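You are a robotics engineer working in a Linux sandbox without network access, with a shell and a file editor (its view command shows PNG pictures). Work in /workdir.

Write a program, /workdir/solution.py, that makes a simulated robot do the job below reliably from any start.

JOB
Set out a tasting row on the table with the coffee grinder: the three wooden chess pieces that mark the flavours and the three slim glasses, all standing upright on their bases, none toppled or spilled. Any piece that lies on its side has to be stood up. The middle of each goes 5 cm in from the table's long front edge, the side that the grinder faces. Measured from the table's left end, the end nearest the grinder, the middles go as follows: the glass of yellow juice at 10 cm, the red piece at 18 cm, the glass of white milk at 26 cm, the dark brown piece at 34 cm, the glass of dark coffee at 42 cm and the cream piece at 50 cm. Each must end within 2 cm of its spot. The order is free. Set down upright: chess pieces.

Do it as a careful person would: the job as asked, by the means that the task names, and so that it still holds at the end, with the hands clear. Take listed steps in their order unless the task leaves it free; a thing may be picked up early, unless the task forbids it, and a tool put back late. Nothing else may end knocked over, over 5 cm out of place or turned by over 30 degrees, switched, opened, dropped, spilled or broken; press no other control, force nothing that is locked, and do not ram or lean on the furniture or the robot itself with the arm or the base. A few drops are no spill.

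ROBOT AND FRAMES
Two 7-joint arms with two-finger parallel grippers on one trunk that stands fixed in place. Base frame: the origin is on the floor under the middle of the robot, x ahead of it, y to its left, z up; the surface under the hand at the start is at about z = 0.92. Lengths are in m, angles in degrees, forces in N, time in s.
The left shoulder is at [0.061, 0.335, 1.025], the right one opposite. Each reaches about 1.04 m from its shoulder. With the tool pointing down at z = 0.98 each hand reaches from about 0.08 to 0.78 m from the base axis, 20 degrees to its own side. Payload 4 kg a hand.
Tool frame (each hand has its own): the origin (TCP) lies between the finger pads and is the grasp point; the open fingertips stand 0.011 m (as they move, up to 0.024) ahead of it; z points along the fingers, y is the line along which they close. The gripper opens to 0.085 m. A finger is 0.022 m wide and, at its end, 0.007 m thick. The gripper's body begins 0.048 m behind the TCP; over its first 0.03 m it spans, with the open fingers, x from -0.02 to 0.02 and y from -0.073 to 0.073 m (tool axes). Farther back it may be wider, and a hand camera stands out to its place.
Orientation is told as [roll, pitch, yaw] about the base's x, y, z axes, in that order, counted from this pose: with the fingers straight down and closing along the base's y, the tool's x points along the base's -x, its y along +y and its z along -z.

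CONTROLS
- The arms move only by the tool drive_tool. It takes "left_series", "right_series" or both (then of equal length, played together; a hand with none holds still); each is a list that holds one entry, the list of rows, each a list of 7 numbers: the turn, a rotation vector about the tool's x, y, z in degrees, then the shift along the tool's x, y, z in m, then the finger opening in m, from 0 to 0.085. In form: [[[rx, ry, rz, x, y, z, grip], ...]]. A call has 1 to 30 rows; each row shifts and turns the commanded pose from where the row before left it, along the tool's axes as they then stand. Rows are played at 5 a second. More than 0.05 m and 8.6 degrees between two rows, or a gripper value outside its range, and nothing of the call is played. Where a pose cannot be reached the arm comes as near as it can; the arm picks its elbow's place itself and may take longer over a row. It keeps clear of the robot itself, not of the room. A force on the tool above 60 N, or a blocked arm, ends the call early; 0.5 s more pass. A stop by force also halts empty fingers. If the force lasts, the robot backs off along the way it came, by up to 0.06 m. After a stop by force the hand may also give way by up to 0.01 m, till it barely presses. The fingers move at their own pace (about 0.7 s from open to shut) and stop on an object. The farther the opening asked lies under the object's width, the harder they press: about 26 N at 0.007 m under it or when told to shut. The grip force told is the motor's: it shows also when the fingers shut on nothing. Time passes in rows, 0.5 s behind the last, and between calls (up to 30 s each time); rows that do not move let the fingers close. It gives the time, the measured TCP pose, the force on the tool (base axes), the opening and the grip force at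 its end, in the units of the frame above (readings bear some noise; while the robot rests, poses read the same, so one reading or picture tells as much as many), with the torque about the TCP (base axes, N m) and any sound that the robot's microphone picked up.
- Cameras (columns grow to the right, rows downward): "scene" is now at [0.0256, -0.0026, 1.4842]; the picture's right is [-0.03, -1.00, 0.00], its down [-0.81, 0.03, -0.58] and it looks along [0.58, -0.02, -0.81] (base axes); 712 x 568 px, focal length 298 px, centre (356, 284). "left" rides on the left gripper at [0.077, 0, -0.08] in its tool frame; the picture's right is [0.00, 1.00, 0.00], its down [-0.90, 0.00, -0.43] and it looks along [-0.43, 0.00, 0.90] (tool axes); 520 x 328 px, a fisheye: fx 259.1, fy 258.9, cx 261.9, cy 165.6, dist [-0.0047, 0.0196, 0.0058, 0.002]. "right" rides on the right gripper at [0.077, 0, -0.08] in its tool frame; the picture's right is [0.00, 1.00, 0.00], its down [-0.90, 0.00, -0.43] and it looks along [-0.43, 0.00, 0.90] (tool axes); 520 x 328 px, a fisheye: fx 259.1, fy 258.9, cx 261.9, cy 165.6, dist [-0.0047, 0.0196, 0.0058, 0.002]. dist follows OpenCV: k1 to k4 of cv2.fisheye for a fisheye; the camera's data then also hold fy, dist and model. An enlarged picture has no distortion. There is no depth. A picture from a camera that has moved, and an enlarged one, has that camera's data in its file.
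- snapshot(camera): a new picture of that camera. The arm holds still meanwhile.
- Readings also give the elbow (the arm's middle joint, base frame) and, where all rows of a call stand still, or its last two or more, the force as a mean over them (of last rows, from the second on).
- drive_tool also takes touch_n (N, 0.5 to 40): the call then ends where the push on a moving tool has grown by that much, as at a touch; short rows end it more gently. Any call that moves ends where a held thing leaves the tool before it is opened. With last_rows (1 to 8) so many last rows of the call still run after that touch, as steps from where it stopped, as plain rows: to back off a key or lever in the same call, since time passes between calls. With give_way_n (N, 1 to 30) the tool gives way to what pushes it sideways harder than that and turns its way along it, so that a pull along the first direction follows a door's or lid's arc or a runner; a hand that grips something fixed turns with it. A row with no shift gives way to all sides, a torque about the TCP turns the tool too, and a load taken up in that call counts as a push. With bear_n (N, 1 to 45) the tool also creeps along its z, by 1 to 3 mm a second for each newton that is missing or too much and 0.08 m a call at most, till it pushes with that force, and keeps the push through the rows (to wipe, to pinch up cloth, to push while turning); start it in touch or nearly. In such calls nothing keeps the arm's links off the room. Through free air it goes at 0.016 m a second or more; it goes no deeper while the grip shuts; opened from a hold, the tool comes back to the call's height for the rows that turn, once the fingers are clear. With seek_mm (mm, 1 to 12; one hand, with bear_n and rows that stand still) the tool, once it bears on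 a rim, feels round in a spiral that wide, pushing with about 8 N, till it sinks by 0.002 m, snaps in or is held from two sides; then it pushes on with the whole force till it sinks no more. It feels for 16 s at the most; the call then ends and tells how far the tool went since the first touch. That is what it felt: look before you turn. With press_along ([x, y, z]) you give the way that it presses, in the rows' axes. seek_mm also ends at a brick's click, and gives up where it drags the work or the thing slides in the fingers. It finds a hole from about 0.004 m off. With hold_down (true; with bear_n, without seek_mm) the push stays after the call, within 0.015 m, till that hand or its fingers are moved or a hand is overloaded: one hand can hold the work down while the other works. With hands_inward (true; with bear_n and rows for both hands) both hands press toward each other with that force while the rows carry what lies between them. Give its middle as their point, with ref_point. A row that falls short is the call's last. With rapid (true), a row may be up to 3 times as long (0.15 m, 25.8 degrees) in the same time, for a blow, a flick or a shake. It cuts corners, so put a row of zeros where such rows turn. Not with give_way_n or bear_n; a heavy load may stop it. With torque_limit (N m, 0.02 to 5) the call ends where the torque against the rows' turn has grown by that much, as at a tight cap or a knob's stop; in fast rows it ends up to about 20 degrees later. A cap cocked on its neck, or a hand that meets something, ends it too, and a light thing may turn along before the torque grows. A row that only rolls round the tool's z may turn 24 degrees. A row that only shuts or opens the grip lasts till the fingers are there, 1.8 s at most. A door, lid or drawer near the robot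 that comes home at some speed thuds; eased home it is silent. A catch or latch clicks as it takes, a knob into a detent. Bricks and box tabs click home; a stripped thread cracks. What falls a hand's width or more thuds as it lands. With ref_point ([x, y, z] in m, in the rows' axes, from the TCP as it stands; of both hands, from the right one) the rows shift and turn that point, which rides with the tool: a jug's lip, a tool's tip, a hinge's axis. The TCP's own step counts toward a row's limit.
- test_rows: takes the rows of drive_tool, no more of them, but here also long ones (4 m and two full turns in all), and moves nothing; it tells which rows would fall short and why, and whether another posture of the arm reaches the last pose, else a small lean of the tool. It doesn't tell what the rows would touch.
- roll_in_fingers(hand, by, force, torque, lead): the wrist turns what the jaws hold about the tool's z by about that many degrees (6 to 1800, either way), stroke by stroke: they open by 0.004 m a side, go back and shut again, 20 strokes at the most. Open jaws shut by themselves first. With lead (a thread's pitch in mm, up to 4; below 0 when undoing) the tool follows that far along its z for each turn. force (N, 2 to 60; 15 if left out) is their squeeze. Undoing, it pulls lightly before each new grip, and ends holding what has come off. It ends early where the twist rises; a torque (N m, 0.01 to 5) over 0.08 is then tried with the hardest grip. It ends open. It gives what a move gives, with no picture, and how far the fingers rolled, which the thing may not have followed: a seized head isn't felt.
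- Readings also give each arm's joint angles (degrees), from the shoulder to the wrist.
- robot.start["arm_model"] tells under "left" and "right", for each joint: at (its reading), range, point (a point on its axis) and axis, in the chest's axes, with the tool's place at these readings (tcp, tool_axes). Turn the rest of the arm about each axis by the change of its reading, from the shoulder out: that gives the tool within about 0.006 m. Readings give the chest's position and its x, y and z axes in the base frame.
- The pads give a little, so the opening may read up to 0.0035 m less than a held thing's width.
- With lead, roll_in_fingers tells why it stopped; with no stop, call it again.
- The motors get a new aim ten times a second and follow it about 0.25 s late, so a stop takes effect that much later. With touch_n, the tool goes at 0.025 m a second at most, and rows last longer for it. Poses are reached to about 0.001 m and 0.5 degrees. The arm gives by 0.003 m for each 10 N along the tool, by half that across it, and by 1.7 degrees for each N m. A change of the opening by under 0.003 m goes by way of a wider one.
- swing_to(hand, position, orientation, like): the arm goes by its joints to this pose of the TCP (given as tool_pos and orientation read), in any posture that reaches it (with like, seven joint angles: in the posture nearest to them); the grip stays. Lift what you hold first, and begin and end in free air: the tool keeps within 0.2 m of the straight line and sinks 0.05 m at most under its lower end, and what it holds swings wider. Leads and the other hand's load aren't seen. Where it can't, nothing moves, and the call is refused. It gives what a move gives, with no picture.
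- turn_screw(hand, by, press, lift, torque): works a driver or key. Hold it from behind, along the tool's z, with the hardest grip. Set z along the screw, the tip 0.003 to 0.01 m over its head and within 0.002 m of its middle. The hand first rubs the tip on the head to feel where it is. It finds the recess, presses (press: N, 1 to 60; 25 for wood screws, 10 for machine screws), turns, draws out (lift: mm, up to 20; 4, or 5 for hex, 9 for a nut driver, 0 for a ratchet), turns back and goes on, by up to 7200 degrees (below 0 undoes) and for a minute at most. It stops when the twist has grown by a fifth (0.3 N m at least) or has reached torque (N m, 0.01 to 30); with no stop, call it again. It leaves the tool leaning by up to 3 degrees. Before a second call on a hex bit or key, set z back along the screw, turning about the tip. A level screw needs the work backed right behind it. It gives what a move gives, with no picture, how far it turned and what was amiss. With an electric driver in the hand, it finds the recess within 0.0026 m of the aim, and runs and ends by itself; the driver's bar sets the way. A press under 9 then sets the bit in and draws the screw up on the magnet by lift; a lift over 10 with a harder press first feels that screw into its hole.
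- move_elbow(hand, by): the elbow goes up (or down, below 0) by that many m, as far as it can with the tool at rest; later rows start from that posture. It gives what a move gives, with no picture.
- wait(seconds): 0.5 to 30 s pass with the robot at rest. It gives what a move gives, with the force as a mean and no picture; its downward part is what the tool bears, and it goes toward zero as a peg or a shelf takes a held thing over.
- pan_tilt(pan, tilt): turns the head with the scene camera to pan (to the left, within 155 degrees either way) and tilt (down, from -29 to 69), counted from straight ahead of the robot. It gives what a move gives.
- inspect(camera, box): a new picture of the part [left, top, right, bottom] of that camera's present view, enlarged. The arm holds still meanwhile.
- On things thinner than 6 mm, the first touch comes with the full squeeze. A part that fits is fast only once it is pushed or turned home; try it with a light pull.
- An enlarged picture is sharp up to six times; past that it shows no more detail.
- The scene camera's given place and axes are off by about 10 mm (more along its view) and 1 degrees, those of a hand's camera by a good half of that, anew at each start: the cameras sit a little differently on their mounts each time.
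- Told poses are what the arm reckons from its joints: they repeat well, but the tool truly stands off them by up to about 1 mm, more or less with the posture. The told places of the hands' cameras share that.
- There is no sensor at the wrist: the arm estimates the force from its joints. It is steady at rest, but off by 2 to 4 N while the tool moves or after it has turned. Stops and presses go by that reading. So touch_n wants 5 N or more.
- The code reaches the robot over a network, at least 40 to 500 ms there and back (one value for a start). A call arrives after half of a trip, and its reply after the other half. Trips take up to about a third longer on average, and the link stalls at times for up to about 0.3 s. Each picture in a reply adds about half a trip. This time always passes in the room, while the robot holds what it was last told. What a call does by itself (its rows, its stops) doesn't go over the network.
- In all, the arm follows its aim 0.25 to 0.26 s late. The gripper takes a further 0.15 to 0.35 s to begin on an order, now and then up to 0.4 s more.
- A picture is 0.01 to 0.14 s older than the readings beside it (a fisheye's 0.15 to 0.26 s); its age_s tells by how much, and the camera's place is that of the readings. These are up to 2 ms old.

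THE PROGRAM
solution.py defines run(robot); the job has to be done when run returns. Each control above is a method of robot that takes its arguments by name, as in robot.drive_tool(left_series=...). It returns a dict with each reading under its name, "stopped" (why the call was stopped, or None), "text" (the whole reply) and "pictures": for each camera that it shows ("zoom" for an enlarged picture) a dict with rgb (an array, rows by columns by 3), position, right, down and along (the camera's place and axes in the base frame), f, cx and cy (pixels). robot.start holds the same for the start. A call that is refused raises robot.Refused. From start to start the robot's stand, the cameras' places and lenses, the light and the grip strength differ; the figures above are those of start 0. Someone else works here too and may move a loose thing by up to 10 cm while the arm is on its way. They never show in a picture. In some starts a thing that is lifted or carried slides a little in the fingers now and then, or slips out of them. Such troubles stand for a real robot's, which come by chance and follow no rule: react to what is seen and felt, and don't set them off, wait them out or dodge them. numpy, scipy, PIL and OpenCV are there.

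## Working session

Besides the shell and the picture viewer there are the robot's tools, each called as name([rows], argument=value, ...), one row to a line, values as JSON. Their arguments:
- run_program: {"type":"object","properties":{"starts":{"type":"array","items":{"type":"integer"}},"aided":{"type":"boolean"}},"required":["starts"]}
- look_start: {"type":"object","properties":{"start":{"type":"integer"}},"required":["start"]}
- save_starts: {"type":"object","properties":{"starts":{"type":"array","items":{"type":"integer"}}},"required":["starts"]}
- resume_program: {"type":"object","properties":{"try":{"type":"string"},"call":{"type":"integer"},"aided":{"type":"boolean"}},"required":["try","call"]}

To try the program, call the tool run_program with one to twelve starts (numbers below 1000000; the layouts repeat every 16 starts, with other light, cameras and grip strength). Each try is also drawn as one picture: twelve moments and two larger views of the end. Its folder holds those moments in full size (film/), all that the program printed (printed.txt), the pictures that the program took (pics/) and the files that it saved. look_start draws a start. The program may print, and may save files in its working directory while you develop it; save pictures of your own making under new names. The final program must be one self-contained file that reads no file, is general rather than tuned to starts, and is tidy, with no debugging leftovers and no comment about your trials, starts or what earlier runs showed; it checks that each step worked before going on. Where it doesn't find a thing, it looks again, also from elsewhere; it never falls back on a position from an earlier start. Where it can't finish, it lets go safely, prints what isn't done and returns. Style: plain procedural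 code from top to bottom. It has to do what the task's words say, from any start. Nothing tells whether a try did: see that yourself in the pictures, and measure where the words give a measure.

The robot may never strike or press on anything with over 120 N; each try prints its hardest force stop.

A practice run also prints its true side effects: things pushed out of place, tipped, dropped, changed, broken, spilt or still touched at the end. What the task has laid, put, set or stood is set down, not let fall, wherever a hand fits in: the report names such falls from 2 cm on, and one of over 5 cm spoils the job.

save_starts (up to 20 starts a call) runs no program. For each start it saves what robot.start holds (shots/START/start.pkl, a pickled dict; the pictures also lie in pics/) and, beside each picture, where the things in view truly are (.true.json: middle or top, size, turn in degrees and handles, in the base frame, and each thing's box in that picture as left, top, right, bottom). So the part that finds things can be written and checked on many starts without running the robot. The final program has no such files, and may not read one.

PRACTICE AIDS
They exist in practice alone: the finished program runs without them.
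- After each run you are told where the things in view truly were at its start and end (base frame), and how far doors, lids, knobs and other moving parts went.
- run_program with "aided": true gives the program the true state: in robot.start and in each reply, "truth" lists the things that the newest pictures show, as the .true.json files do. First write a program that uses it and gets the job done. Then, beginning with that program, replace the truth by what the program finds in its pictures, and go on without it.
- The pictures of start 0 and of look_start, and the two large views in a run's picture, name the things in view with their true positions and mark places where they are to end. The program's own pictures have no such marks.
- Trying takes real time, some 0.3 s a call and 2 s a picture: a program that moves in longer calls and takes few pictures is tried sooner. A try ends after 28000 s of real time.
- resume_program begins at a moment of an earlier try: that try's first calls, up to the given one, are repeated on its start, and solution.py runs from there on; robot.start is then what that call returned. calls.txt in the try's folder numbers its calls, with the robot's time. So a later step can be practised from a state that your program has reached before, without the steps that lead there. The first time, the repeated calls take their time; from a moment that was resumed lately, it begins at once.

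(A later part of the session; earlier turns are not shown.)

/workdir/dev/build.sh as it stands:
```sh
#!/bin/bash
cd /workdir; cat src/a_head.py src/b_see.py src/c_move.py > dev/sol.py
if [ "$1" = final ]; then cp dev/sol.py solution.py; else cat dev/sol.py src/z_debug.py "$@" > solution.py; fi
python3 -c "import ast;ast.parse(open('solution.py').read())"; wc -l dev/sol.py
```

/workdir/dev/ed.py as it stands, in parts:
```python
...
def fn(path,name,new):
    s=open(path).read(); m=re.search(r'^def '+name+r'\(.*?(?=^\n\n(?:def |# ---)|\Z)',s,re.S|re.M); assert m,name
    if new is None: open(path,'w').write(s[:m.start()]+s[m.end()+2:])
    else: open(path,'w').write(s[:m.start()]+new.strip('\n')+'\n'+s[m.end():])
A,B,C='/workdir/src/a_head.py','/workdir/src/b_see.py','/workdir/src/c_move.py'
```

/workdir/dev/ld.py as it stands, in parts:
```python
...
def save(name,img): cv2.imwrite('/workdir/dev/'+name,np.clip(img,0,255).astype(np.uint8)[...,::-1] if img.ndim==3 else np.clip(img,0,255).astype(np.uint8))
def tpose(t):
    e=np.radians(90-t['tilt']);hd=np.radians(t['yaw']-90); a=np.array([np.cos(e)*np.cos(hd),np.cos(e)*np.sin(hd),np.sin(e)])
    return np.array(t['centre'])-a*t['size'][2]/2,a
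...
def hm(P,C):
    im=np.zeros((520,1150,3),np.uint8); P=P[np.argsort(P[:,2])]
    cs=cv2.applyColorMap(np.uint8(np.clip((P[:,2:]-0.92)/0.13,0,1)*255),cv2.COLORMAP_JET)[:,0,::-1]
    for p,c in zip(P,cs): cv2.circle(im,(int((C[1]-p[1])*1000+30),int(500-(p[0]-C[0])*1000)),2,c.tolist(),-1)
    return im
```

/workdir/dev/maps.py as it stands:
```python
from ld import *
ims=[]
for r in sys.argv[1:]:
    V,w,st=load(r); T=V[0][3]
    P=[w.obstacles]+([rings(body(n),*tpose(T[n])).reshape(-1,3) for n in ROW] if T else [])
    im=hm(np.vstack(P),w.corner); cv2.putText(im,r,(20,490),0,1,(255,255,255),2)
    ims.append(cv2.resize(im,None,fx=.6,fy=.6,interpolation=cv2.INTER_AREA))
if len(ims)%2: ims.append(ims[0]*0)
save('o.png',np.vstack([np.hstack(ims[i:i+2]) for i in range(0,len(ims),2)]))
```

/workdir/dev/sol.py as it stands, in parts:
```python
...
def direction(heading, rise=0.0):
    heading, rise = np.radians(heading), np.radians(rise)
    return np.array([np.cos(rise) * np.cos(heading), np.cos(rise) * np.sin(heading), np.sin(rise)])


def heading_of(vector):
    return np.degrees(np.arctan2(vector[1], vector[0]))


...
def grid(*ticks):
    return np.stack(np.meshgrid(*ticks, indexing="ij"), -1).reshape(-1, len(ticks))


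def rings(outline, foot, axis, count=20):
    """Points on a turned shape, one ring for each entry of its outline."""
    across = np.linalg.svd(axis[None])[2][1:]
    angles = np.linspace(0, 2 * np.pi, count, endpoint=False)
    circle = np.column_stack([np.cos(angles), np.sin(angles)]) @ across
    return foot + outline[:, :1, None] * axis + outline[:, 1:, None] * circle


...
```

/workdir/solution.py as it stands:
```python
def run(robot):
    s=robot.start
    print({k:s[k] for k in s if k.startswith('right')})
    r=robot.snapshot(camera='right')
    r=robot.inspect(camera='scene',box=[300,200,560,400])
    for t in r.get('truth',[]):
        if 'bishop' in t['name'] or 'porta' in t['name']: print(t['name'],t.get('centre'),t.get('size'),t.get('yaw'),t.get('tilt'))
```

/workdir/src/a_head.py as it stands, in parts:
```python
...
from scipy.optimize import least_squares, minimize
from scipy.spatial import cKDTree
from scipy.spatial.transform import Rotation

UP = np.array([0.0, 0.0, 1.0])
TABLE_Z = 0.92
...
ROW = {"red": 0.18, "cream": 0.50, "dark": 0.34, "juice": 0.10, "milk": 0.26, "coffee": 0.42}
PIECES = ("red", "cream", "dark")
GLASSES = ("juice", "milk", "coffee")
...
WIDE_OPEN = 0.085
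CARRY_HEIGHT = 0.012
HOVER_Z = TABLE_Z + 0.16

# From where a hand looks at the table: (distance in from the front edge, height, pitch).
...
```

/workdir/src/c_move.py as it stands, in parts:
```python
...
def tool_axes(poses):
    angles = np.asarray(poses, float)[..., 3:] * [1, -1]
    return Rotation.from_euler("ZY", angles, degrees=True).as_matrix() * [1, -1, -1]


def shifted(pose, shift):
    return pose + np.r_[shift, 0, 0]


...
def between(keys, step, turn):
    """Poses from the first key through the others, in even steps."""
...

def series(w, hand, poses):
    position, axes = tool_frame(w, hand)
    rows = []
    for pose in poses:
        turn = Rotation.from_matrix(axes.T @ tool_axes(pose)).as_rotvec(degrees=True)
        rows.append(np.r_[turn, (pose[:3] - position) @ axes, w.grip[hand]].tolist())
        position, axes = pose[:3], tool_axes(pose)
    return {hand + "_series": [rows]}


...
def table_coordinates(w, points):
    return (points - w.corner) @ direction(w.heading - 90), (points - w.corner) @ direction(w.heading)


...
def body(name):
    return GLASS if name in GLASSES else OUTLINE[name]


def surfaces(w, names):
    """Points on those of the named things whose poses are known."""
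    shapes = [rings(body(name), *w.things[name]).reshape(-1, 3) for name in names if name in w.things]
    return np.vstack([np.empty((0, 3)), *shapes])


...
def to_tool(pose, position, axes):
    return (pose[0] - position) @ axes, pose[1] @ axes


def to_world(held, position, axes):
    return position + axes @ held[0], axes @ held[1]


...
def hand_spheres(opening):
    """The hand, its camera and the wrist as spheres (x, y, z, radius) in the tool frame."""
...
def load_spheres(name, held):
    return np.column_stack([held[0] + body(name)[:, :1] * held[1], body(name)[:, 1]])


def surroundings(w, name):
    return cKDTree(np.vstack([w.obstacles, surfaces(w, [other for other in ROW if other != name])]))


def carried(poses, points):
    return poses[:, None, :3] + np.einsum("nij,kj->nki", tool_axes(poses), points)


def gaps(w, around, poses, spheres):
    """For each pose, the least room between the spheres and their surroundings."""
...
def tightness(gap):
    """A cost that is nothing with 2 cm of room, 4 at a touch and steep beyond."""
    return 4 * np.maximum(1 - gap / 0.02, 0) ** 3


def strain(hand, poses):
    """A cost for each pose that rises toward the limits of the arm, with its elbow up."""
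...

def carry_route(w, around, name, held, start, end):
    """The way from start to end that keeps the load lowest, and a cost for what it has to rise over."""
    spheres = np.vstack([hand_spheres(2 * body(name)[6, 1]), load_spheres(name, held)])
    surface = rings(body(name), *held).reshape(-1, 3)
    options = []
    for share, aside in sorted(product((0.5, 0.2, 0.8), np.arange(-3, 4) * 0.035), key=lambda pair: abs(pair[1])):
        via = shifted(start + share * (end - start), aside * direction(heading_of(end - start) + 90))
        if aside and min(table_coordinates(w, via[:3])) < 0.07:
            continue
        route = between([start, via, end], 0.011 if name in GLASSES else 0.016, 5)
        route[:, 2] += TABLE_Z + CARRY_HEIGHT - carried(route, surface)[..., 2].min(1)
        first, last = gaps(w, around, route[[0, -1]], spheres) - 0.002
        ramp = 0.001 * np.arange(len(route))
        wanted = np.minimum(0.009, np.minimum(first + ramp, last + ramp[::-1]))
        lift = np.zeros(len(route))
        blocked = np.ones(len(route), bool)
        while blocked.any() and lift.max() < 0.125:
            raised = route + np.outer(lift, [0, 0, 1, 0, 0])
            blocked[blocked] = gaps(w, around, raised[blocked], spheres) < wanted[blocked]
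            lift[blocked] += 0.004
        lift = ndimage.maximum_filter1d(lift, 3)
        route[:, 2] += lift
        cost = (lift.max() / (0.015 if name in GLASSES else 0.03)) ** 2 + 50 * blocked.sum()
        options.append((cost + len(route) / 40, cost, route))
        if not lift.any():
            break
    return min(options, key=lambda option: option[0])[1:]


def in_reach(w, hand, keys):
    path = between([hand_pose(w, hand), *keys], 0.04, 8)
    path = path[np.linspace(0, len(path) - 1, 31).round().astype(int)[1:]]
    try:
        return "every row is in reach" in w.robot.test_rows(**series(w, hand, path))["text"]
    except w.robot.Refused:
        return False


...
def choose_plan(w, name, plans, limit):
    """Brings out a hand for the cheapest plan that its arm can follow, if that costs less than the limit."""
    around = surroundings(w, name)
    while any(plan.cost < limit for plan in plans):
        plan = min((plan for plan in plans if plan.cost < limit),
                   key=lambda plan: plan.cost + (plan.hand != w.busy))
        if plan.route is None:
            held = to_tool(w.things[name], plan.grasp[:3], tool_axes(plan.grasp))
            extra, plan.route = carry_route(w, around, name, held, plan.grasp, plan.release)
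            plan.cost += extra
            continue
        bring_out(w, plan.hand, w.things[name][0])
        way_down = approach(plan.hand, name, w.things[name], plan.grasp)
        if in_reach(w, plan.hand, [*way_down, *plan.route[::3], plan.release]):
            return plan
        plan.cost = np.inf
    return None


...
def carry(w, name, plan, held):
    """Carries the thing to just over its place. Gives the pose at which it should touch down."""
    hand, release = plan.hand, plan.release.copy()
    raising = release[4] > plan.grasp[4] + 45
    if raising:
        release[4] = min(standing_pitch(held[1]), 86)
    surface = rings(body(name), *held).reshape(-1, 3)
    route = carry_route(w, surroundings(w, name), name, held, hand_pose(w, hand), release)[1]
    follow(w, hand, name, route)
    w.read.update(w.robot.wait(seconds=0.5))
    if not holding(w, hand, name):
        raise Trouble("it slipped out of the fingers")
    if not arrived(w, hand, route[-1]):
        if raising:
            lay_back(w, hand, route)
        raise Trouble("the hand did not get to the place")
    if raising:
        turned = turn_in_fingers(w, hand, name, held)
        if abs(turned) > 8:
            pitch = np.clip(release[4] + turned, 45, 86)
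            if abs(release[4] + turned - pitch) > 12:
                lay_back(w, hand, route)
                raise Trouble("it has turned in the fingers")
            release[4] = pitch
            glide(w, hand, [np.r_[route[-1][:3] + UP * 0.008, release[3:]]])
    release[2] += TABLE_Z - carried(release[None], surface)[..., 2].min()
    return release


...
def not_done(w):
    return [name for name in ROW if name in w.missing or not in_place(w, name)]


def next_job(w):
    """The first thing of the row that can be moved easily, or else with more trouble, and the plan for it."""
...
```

resume_program(try="037_start409", call=145, aided=true)

```text
start 409: the program ran to its end; ended at 302 s after 2 calls; force stops 0; side effects: portafilter was pushed out of place; portafilter was pushed out of place; chess brown is still touched; picture: runs/040_start409/film.png
truly, at the start (base frame, m): chess queen middle [0.627, 0.242, 0.928], turned -110.0 degrees; machine table top [0.53, 0.0, 0.92], turned -90.0 degrees; chess bishop middle [0.558, -0.416, 0.931], turned 2.0 degrees; chess bishop middle [0.556, -0.116, 0.928], turned -180.0 degrees; aroma glass middle [0.58, 0.35, 0.969], turned -90.0 degrees; aroma glass middle [0.64, 0.09, 0.969], turned -90.0 degrees; aroma glass middle [0.65, 0.0, 0.969], turned -90.0 degrees; black-handled portafilter middle [0.5, -0.21, 0.941], turned -90.0 degrees; tamping mat middle [0.51, -0.27, 0.923], turned -90.0 degrees; wood-handled portafilter middle [0.5, -0.325, 0.941], turned -90.0 degrees; grinder power switch middle [0.775, 0.03, 1.208], turned to 50.0 degrees (shut 0.0, open 50.0)
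truly, at the end (base frame, m): chess queen middle [0.441, 0.252, 0.947], turned 154.0 degrees; machine table top [0.53, 0.0, 0.92], turned -90.0 degrees; chess bishop middle [0.491, -0.194, 0.961], turned -18.0 degrees; chess bishop middle [0.439, -0.065, 0.945], turned 100.0 degrees; aroma glass middle [0.58, 0.35, 0.969], turned -90.0 degrees; aroma glass middle [0.64, 0.09, 0.969], turned -90.0 degrees; aroma glass middle [0.65, 0.0, 0.969], turned -90.0 degrees; wood-handled portafilter middle [0.469, -0.172, 0.941], turned -76.0 degrees; tamping mat middle [0.51, -0.27, 0.923], turned -90.0 degrees; black-handled portafilter middle [0.468, -0.113, 0.941], turned -58.0 degrees; coffee tamper middle [0.69, -0.42, 0.962], turned -90.0 degrees; grinder catch tray middle [0.792, 0.03, 0.927], turned -90.0 degrees; grind key middle [0.797, 0.03, 1.155], slid to -0.0 (shut 0.0, open 0.002); grinder power switch middle [0.775, 0.03, 1.208], turned to 50.0 degrees (shut 0.0, open 50.0)
truly, parts that move: grinder power switch turns from 0 (shut) to 50 (open) degrees: 50 at the start, 50 to 50 on the way, 50 at the end; grind key slides from 0 (shut) to 2 (open) mm: -0 at the start, -0 to -0 on the way, -0 at the end
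{'right_tool_pos': [0.4902, -0.1993, 0.9937], 'right_orientation': [0.0, 11.6, 85.1], 'right_wrist_force': [2.4, -6.1, 3.2], 'right_moment': [0.14, 0.26, -0.01], 'right_grip_width': 0.0121, 'right_finger_force': 44.1, 'right_joint angles': [29.8, 25.4, 9.2, 84.8, 6.7, 75.3, -118.2], 'right_elbow': [0.22, -0.244, 1.4041], "right joints allow a turn about the tool's z of": [120.0, -340.0]}
chess bishop [0.491, -0.194, 0.961] [0.022, 0.022, 0.05] -18.0 58
chess bishop [0.439, -0.065, 0.945] [0.022, 0.022, 0.05] 100.0 0
wood-handled portafilter [0.469, -0.172, 0.941] [0.089, 0.21, 0.03] -76.0 0
black-handled portafilter [0.468, -0.113, 0.941] [0.089, 0.21, 0.03] -58.0 10
```

```bash
cd /workdir && ls runs/039_start409/pics runs/040_start409/pics | tail -30; python - <<'EOF'
from PIL import Image
import glob,os
im=Image.new('RGB',(1500,1000))
for j,r in enumerate(['039','040']):
    fs=sorted(glob.glob(f'/workdir/runs/{r}_start409/pics/*.png'),key=lambda f:int(os.path.basename(f).split('_')[0]))[-2:]
    for i,f in enumerate(fs):
        p=Image.open(f).convert('RGB'); s=min(750/p.width,500/p.height); im.paste(p.resize((int(p.width*s),int(p.height*s))),(i*750,j*500))
im.save('dev/m.png')
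EOF
```

```text
runs/039_start409/pics:
174_right.json
174_right.png
175_zoom.json
175_zoom.png

runs/040_start409/pics:
176_right.json
176_right.png
177_zoom.json
177_zoom.png
```

View /workdir/dev/m.png

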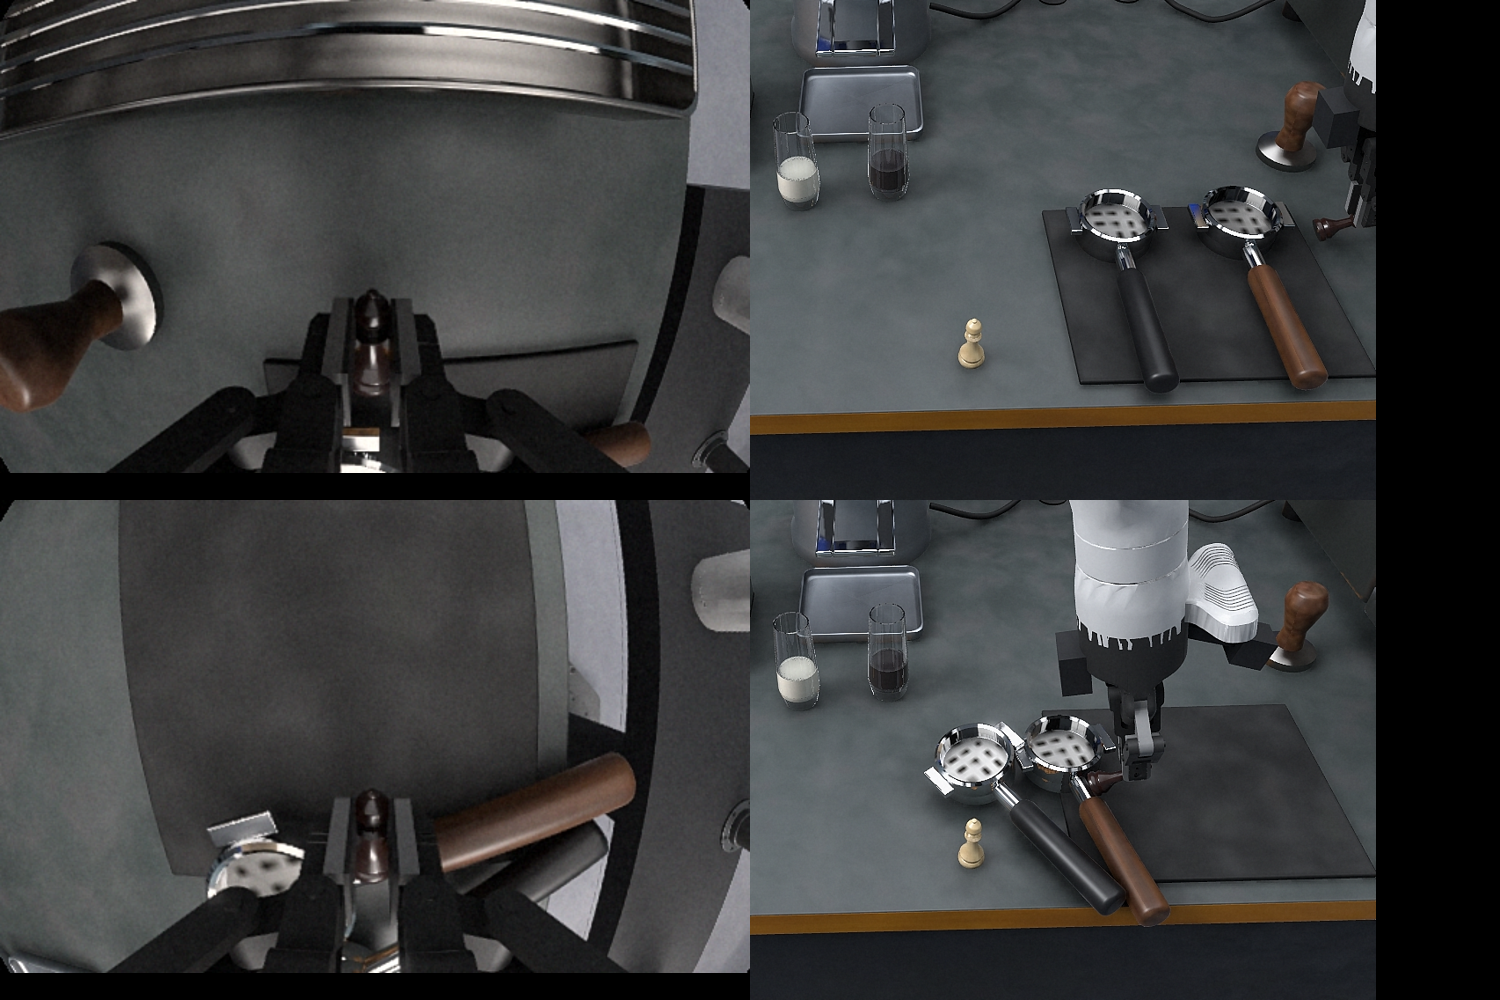

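```bash
cd /workdir && dev/build.sh final && cp solution.py dev/final_v3.py && cp -r src dev/src_v3 && ls runs/*/dump.pkl | tr '\n' ' '; df -h /workdir | tail -1; nproc; cd dev && python maps.py 038_start409 $(ls -d ../runs/03[0-5]*/dump.pkl | cut -d/ -f3 | tail -7); cat mc.py | head -60; cat jumps.py
```

```text
1322 dev/sol.py
runs/008_start7/dump.pkl runs/009_start20/dump.pkl runs/009_start21/dump.pkl runs/009_start22/dump.pkl runs/009_start23/dump.pkl runs/009_start24/dump.pkl runs/009_start25/dump.pkl runs/009_start26/dump.pkl runs/009_start27/dump.pkl runs/009_start28/dump.pkl runs/009_start29/dump.pkl runs/009_start30/dump.pkl runs/009_start31/dump.pkl runs/010_start32/dump.pkl runs/010_start34/dump.pkl runs/010_start7/dump.pkl runs/011_start1/dump.pkl runs/011_start32/dump.pkl runs/011_start5/dump.pkl runs/011_start7/dump.pkl runs/012_start35/dump.pkl runs/012_start37/dump.pkl runs/012_start39/dump.pkl runs/012_start40/dump.pkl runs/012_start42/dump.pkl runs/013_start43/dump.pkl runs/013_start44/dump.pkl runs/013_start48/dump.pkl runs/014_start50/dump.pkl runs/014_start53/dump.pkl runs/014_start54/dump.pkl runs/014_start56/dump.pkl runs/014_start59/dump.pkl runs/015_start44/dump.pkl runs/015_start49/dump.pkl runs/015_start51/dump.pkl runs/015_start52/dump.pkl runs/015_start55/dump.pkl runs/015_start57/dump.pkl runs/016_start60/dump.pkl runs/016_start61/dump.pkl runs/016_start64/dump.pkl runs/016_start65/dump.pkl runs/016_start67/dump.pkl runs/017_start40/dump.pkl runs/017_start5/dump.pkl runs/017_start61/dump.pkl runs/017_start64/dump.pkl runs/017_start67/dump.pkl runs/017_start7/dump.pkl runs/019_start101/dump.pkl runs/025_start101/dump.pkl runs/025_start102/dump.pkl runs/027_start200/dump.pkl runs/027_start203/dump.pkl runs/027_start204/dump.pkl runs/031_start200/dump.pkl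 runs/031_start203/dump.pkl runs/031_start204/dump.pkl runs/031_start326/dump.pkl runs/033_start103/dump.pkl runs/033_start200/dump.pkl runs/035_start200/dump.pkl runs/035_start7/dump.pkl runs/038_start409/dump.pkl /dev/vda        252G   11G   71G  14% /
2
from ld import *
import time
sol.bring_out=lambda w,h,t: setattr(w,'busy',h)
sol.in_reach=lambda w,h,k: strain(h,between(k,0.02,8)).max()<1.6
def sim(w):
    w.goes=goes=dict.fromkeys(ROW,0); w.put_down=dict(goes); out=[]
    while not_done(w):
        name,plans=next_job(w)
        if not name: out.append('STUCK '+str(not_done(w))); break
        goes[name]+=1; w.busy=None
        try: p=choose_plan(w,name,plans)
        except Trouble: out.append(name+':noreach'); goes[name]+=2; continue
        held=to_tool(w.things[name],p.grasp[:3],tool_axes(p.grasp))
        w.things[name]=to_world(held,p.release[:3],tool_axes(p.release))
        w.put_down[name]+=1; w.busy=None
        out.append(f'{name}:{p.hand[0]}{p.cost:.1f}')
    return out
if __name__=='__main__':
    run=sys.argv[1]; rng=np.random.default_rng(int(sys.argv[2]))
    views,w,start=load(run); T=views[0][3]
    base={n:(tpose(T[n]) if n in PIECES else (np.r_[T[n]['centre'][:2],0.92],UP)) for n in ROW}
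    for k in range(int(sys.argv[3])):
        for n in sys.argv[4:] or ROW:
            w.things=dict(base); w.missing=[]
            while True:
                d=direction(rng.uniform(0,360))*rng.uniform(0.04,0.1)
                ax=direction(heading_of(base[n][1])+rng.uniform(-30,30),-5) if n in PIECES else UP
                c=under(n,base[n])+d
                pose=(c+UP*LYING_HEIGHT-ax*OUTLINE[n][-1,0]/2,ax) if n in PIECES else (c,UP)
                P=rings(body(n),*pose).reshape(-1,3); L,D=table_coordinates(w,P)
                gap=surroundings(w,n).query(P)[0].min()
                if gap>0.012 and L.min()>0.02 and D.min()>0.02 and L.max()<0.95: break
            w.things[n]=pose; t=time.time()
            print(n,np.round(table_coordinates(w,c),3),f'hd {heading_of(ax):.0f} gap {gap:.3f}',' '.join(sim(w)),f'{time.time()-t:.0f}s',flush=True)
import sys,re,glob
# list the truth changes of each run, compactly
for f in sys.argv[1:]:
    print('==',f); cur=None; out=[]
    for l in open(f'/workdir/runs/{f}/log.txt'):
        m=re.match(r'CHOSEN (\w+) .*?cost.: (?:np.float64\()?([\d.]{3,4}).*?hand.: .(\w)',l)
        if m: out.append(f'\n{m[1]}({m[3]} {m[2]}):'); cur=m[1]
        m=re.match(r'\s+\* (.*?) \[(.*?), (.*?), (.*?)\] (\S+) (\S+)',l)
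        if m: out.append(('' if m[1]==cur else '!!'+m[1]+' ')+f'{float(m[2])*1000:.0f},{float(m[3])*1000:.0f},{float(m[4])*1000-920:.0f}/{m[6]}')
        if l.startswith('TROUBLE'): out.append('<<'+l.strip()+'>>')
    print(' '.join(out))
```

View /workdir/dev/o.png

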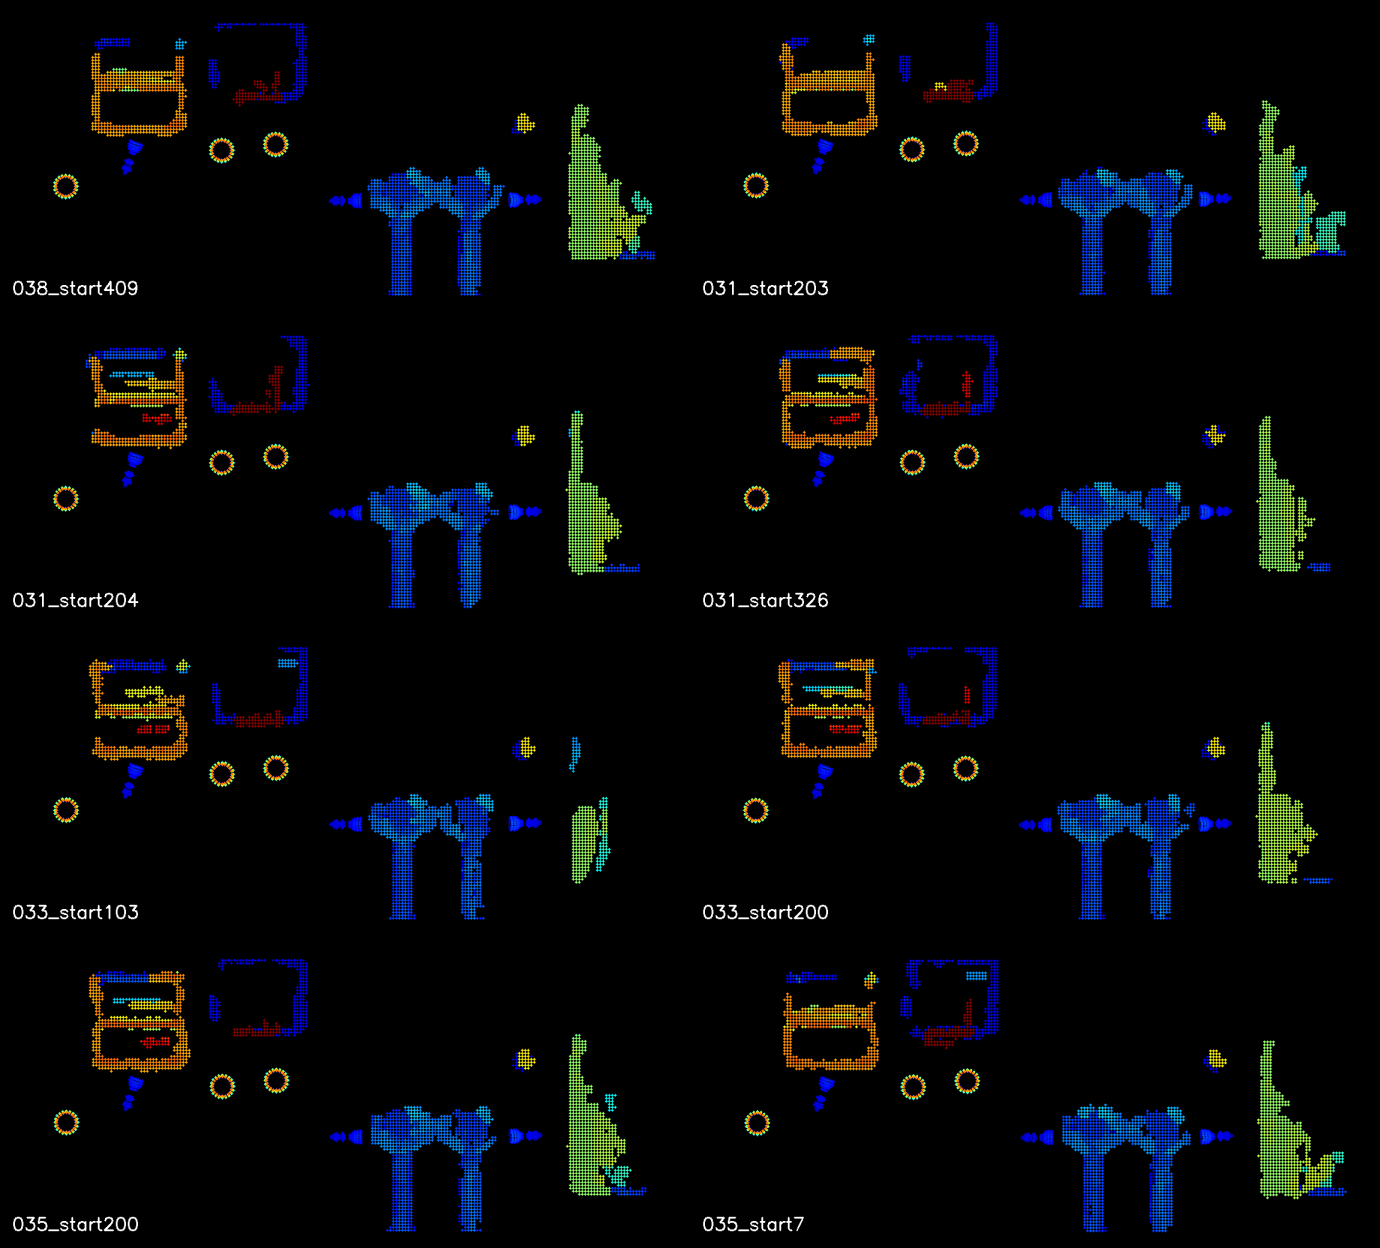

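```bash
cd /workdir && cat dev/ed.py; python - <<'EOF'
import re
p='/workdir/src/c_move.py'; s=open(p).read()
a=s.index('def carry_route('); b=s.index('def in_reach(')
new='''def way_round(w, around, hand, spheres, line):
    """The shortest way between the ends of a line of poses that keeps off obstacles and the table's edges."""
    asides = np.outer(np.arange(-18, 19) * 0.01, np.r_[direction(heading_of(line[-1] - line[0]) + 90), 0, 0])
    poses = (line[:, None] + asides).reshape(-1, 5)
    costs = 1 + tightness(gaps(w, around, poses, spheres) - 0.005) + np.minimum(strain(hand, poses), 100)
    costs += tightness(np.minimum(*table_coordinates(w, poses[:, :3])) - 0.04)
    cells = cKDTree(grid(np.arange(len(line)), np.arange(len(asides))))
    i, j = cells.query_pairs(2.3, output_type="ndarray").T
    lengths = np.linalg.norm((poses[i] - poses[j]) * [1, 1, 1, 0.001, 0.001], axis=1)
    links = csr_matrix((lengths * (costs[i] + costs[j]), (i, j)), shape=(len(poses),) * 2)
    path = [len(asides) // 2]
    onward = dijkstra(links, directed=False, indices=len(poses) - 1 - path[0], return_predecessors=True)[1]
    while onward[path[-1]] >= 0:
        path.append(onward[path[-1]])
    return poses[path]


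def carry_route(w, around, name, hand, held, start, end):
    """A way that keeps the load low, and a cost for what it has to rise over, with room for the load to sag."""
    load = load_spheres(name, held)
    spheres = np.vstack([hand_spheres(2 * body(name)[6, 1]), load])
    line = between([start, end], 0.01, 8)
    line[:, 2] += TABLE_Z + CARRY_HEIGHT - carried(line, rings(body(name), *held).reshape(-1, 3))[..., 2].min(1)
    route = evenly(way_round(w, around, hand, spheres, line), 0.011 if name in GLASSES else 0.016, 5)
    first, last = gaps(w, around, route[[0, -1]], spheres) - 0.002
    ramp = 0.001 * np.arange(len(route))
    wanted = np.minimum(0.009, np.minimum(first + ramp, last + ramp[::-1]))
    sag = GLASS_SAG if name in GLASSES else PIECE_SAG
    lift = np.zeros(len(route))
    blocked = np.ones(len(route), bool)
    while blocked.any() and lift.max() < 0.125:
        raised = (route + np.outer(lift, [0, 0, 1, 0, 0]))[blocked]
        room = np.minimum(gaps(w, around, raised, spheres), gaps(w, around, shifted(raised, -UP * sag), load))
        blocked[blocked] = room < wanted[blocked]
        lift[blocked] += 0.004
    route[:, 2] += ndimage.maximum_filter1d(lift, 3)
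    return (lift.max() / (0.015 if name in GLASSES else 0.03)) ** 2 + 50 * blocked.sum(), route


'''
s=s[:a]+new+s[b:]
s=s.replace("carry_route(w, around, name, held, plan.grasp, plan.release)","carry_route(w, around, name, plan.hand, held, plan.grasp, plan.release)")
s=s.replace("carry_route(w, surroundings(w, name), name, held, hand_pose","carry_route(w, surroundings(w, name), name, hand, held, hand_pose")
s=s.replace('''def series(w, hand, poses):''','''def evenly(path, step, turn):
    """The same path in steps that all take the same time."""
    changes = np.diff(path, axis=0, prepend=path[:1])
    progress = np.cumsum(np.maximum(np.linalg.norm(changes[:, :3], axis=1) / step,
                                    np.linalg.norm(changes[:, 3:], axis=1) / turn))
    ticks = np.linspace(0, progress[-1], int(progress[-1]) + 2)
    return np.column_stack([np.interp(ticks, progress, column) for column in path.T])


def series(w, hand, poses):''')
open(p,'w').write(s)
p='/workdir/src/a_head.py'; s=open(p).read()
s=s.replace("from scipy.spatial import cKDTree\n","from scipy.sparse import csr_matrix\nfrom scipy.sparse.csgraph import dijkstra\nfrom scipy.spatial import cKDTree\n")
s=s.replace("CARRY_HEIGHT = 0.012\n","CARRY_HEIGHT = 0.012\nGLASS_SAG, PIECE_SAG = 0.012, 0.03  # how far a load may slide or swing down in the fingers\n")
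open(p,'w').write(s)
EOF
grep -n "def evenly\|def series" src/*.py; dev/build.sh final
cat > dev/rt.py <<'EOF'
from ld import *
import time
sol.bring_out=lambda w,h,t: setattr(w,'busy',h)
sol.in_reach=lambda w,h,k: strain(h,between(k,0.02,8)).max()<1.6
def prep(run):
    views,w,start=load(run); T=views[0][3]
    base={n:(tpose(T[n]) if n in PIECES else (np.r_[T[n]['centre'][:2],0.92],UP)) for n in ROW}
    w.things=dict(base); w.missing=[]; w.confirmed={}; w.failed_grasps=[]; w.busy=None
    return w,base
def sim(w,im=None):
    w.goes=goes=dict.fromkeys(ROW,0); w.put_down=dict(goes); out=[]
    while not_done(w):
        w.busy=None; t=time.time()
        name,p=next_job(w)
        if not name: out.append('STUCK '+str(not_done(w))); break
        goes[name]+=1
        held=to_tool(w.things[name],p.grasp[:3],tool_axes(p.grasp))
        A=surroundings(w,name)
        gh=gaps(w,A,p.route,hand_spheres(2*body(name)[6,1])); gl=gaps(w,A,p.route,load_spheres(name,held))
        h=carried(p.route,rings(body(name),*held).reshape(-1,3))[...,2].min(1).max()-0.92
        w.things[name]=to_world(held,p.release[:3],tool_axes(p.release))
        w.put_down[name]+=1
        out.append(f'{name}:{p.hand[0]}{p.cost:.1f} h{h*1000:.0f} g{gh[2:].min()*1000:.0f}/{gl[2:].min()*1000:.0f}')
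        if im is not None:
            C=w.corner; px=np.int32(np.column_stack([(C[1]-p.route[:,1])*1000+30,500-(p.route[:,0]-C[0])*1000]))
            cv2.polylines(im,[px],False,(255,255,255),1)
            for q in px: cv2.circle(im,tuple(q.tolist()),2,(255,255,255),-1)
    return out
if __name__=='__main__':
    ims=[]
    for run in sys.argv[1:]:
        w,base=prep(run); t=time.time()
        im=hm(np.vstack([w.obstacles,surfaces(w,ROW)]),w.corner); cv2.putText(im,run,(20,490),0,1,(255,255,255),2)
        print(run,w.corner[:2],' | '.join(sim(w,im)),f'{time.time()-t:.0f}s',flush=True)
        ims.append(cv2.resize(im,None,fx=.7,fy=.7,interpolation=cv2.INTER_AREA))
    if len(ims)%2: ims.append(ims[0]*0)
    save('o.png',np.vstack([np.hstack(ims[i:i+2]) for i in range(0,len(ims),2)]))
EOF
cd dev && python rt.py 038_start409 031_start203 031_start204 031_start326 033_start103 035_start7
```

```text
import re
def rep(path,old,new):
    s=open(path).read(); assert s.count(old)==1,(s.count(old),old); open(path,'w').write(s.replace(old,new))
def fn(path,name,new):
    s=open(path).read(); m=re.search(r'^def '+name+r'\(.*?(?=^\n\n(?:def |# ---)|\Z)',s,re.S|re.M); assert m,name
    if new is None: open(path,'w').write(s[:m.start()]+s[m.end()+2:])
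    else: open(path,'w').write(s[:m.start()]+new.strip('\n')+'\n'+s[m.end():])
A,B,C='/workdir/src/a_head.py','/workdir/src/b_see.py','/workdir/src/c_move.py'
src/c_move.py:45:def evenly(path, step, turn):
src/c_move.py:54:def series(w, hand, poses):
1344 dev/sol.py
038_start409 [0.3906 0.4295] red:l3.7 h12 g19/218 | red:l0.4 h12 g48/334 | cream:r0.4 h12 g50/24 | dark:r7.9 h60 g12/9 | dark:l0.5 h12 g49/349 | juice:l0.0 h12 g118/273 | milk:l0.6 h12 g113/211 | coffee:l0.5 h12 g118/202 14s
031_start203 [0.3893 0.4301] red:l3.7 h12 g19/217 | red:l0.4 h12 g48/334 | cream:r0.4 h12 g50/15 | dark:r7.6 h56 g9/12 | dark:l0.5 h12 g49/349 | juice:l0.0 h12 g118/271 | milk:l0.6 h12 g118/210 | coffee:r0.6 h12 g118/201 12s
031_start204 [0.4411 0.4299] red:l3.7 h12 g19/219 | red:l0.4 h12 g48/334 | cream:r0.6 h12 g50/14 | dark:r5.4 h12 g10/10 | dark:r0.8 h12 g53/349 | juice:l0.0 h12 g118/273 | milk:l0.7 h12 g113/211 | coffee:l0.5 h12 g118/202 7s
031_start326 [0.3908 0.4809] red:l0.6 h12 g44/24 | cream:r0.5 h12 g54/15 | dark:r5.5 h12 g13/10 | dark:l0.5 h12 g48/340 | juice:l0.1 h12 g118/273 | milk:l0.6 h12 g118/211 | coffee:l0.4 h12 g118/202 6s
033_start103 [0.39 0.43] red:l3.7 h12 g19/218 | red:l0.4 h12 g48/334 | cream:r0.4 h12 g50/15 | dark:r5.4 h12 g9/9 | dark:l0.6 h12 g49/348 | juice:l0.0 h12 g118/272 | milk:l0.6 h12 g118/211 | coffee:r0.6 h12 g118/202 9s
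035_start7 [0.3918 0.4323] red:l3.7 h12 g18/219 | red:l0.4 h12 g48/334 | cream:r0.4 h12 g50/24 | dark:r5.6 h12 g11/9 | dark:l0.6 h12 g49/348 | juice:l0.0 h12 g118/274 | milk:l0.6 h12 g118/212 | coffee:l0.6 h12 g118/204 8s
```

View /workdir/dev/o.png

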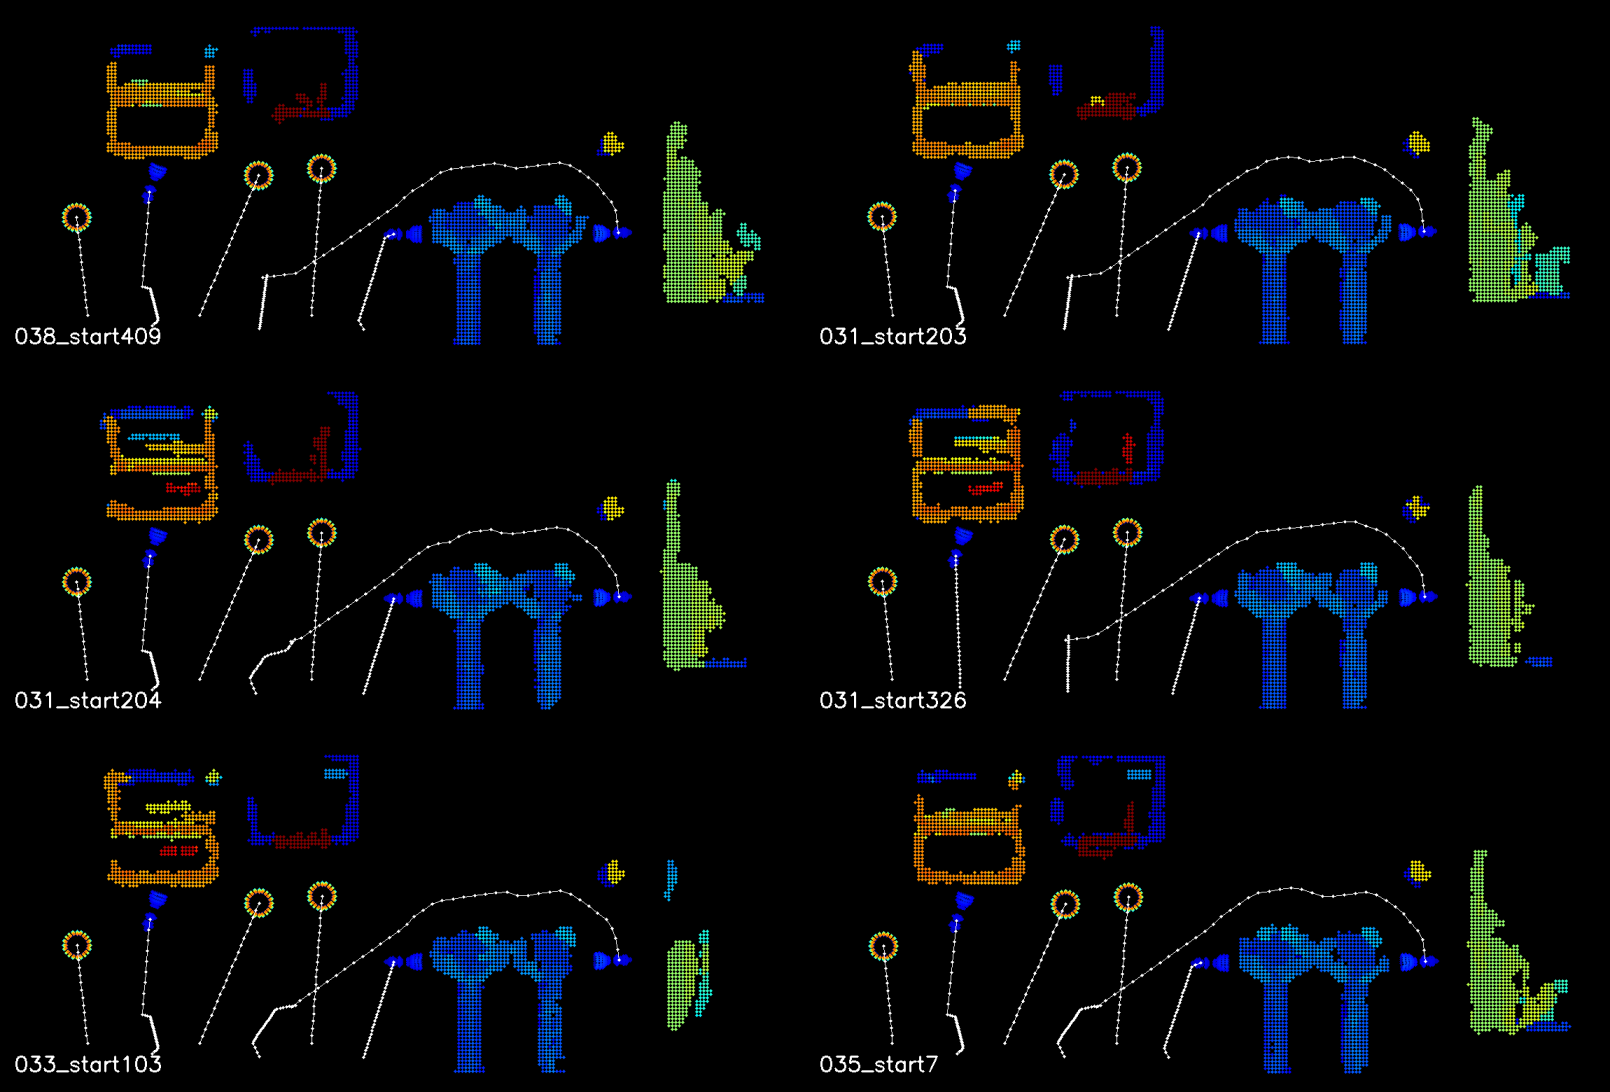

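```bash
cd /workdir/dev && python - <<'EOF'
from ed import *
fn(C,'way_round',None)
fn(C,'carry_route','''
def cheapest_path(cells, costs, first, last):
    """The numbers of the neighbouring cells that lead from the first cell to the last at the least cost."""
    tree = cKDTree(cells)
    i, j = tree.query_pairs(2.3, output_type="ndarray").T
    weights = np.linalg.norm(cells[i] - cells[j], axis=1) * (costs[i] + costs[j])
    _, onward = dijkstra(csr_matrix((weights, (i, j)), shape=(len(cells), len(cells))), directed=False,
                         indices=tree.query(last)[1], return_predecessors=True)
    path = [tree.query(first)[1]]
    while onward[path[-1]] >= 0:
        path.append(onward[path[-1]])
    return path


def carry_route(w, around, name, hand, held, start, end):
    """A cost and a route that keeps the load low and on the table, and clear of obstacles even if it sags."""
    line = between([start, end], 0.01, 8)
    line[:, 2] += TABLE_Z + CARRY_HEIGHT - carried(line, rings(body(name), *held).reshape(-1, 3))[..., 2].min(1)
    cells = grid(np.arange(len(line)), np.arange(-18, 19), np.arange(9))  # along the line, cm aside, cm up
    poses = line[cells[:, 0]]
    poses[:, :3] += 0.01 * cells[:, 1:] @ [direction(heading_of(end - start) + 90), UP]
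    load = load_spheres(name, held)
    room = np.minimum(gaps(w, around, poses, np.vstack([hand_spheres(2 * body(name)[6, 1]), load])),
                      gaps(w, around, shifted(poses, -UP * (GLASS_SAG if name in GLASSES else PIECE_SAG)), load))
    fall = (cells[:, 2] / (1.5 if name in GLASSES else 3)) ** 2
    edge = tightness(np.minimum(*table_coordinates(w, poses[:, :3])) - 0.035)
    costs = 1 + 10 * tightness(room - 0.003) + 3 * fall + edge + np.minimum(strain(hand, poses), 100)
    raised = np.ceil((start[2] + CARRY_HEIGHT / 2 - line[0, 2]) / 0.01)
    path = cheapest_path(cells, costs, [0, 0, raised], [len(line) - 1, 0, 0])
    blocked = room[path].min() < min(0.008, room[path[0]], room[path[-1]]) - 0.002
    return np.inf if blocked else fall[path].max(), evenly(poses[path], 0.011 if name in GLASSES else 0.016, 5)
''')
EOF
./build.sh final; python rt.py 038_start409 031_start203 031_start204 031_start326 033_start103 035_start7
```

```text
1337 dev/sol.py
038_start409 [0.3906 0.4295] red:l3.7 h12 g24/219 | red:l0.4 h12 g48/334 | cream:r0.4 h12 g50/22 | juice:l0.0 h12 g118/273 | milk:l0.6 h12 g113/211 | coffee:l0.5 h12 g118/202 | dark:r9.5 h72 g14/18 | dark:l1.4 h32 g16/342 140s
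031_start203 [0.3893 0.4301] red:l3.7 h12 g24/218 | red:l0.4 h12 g48/334 | cream:r0.4 h12 g50/15 | juice:l0.0 h12 g118/271 | milk:l0.6 h12 g118/210 | coffee:r0.6 h12 g118/201 | dark:r6.0 h22 g17/6 | dark:r1.7 h42 g15/24 122s
031_start204 [0.4411 0.4299] red:l3.7 h12 g24/219 | red:l0.4 h12 g48/334 | cream:r0.6 h12 g50/22 | dark:r5.6 h22 g13/11 | dark:r0.7 h12 g53/348 | juice:l0.0 h12 g118/273 | milk:l0.7 h12 g113/211 | coffee:l0.5 h12 g118/202 28s
031_start326 [0.3908 0.4809] red:l0.6 h12 g44/24 | cream:r0.5 h12 g54/15 | dark:r5.6 h22 g15/12 | dark:l0.5 h12 g48/340 | juice:l0.1 h12 g118/273 | milk:l0.6 h12 g118/211 | coffee:l0.4 h12 g118/202 15s
033_start103 [0.39 0.43] red:l3.7 h12 g24/218 | red:l0.4 h12 g48/336 | cream:r0.4 h12 g50/15 | dark:r5.8 h22 g14/15 | dark:l0.7 h12 g49/348 | juice:l0.0 h12 g118/272 | milk:l0.6 h12 g118/211 | coffee:r0.6 h12 g118/202 40s
035_start7 [0.3918 0.4323] red:l3.7 h12 g23/220 | red:l0.4 h12 g48/336 | cream:r0.4 h12 g50/22 | dark:r5.7 h22 g13/11 | dark:l0.6 h12 g49/353 | juice:l0.0 h12 g118/274 | milk:l0.6 h12 g118/212 | coffee:l0.6 h12 g118/204 27s
```

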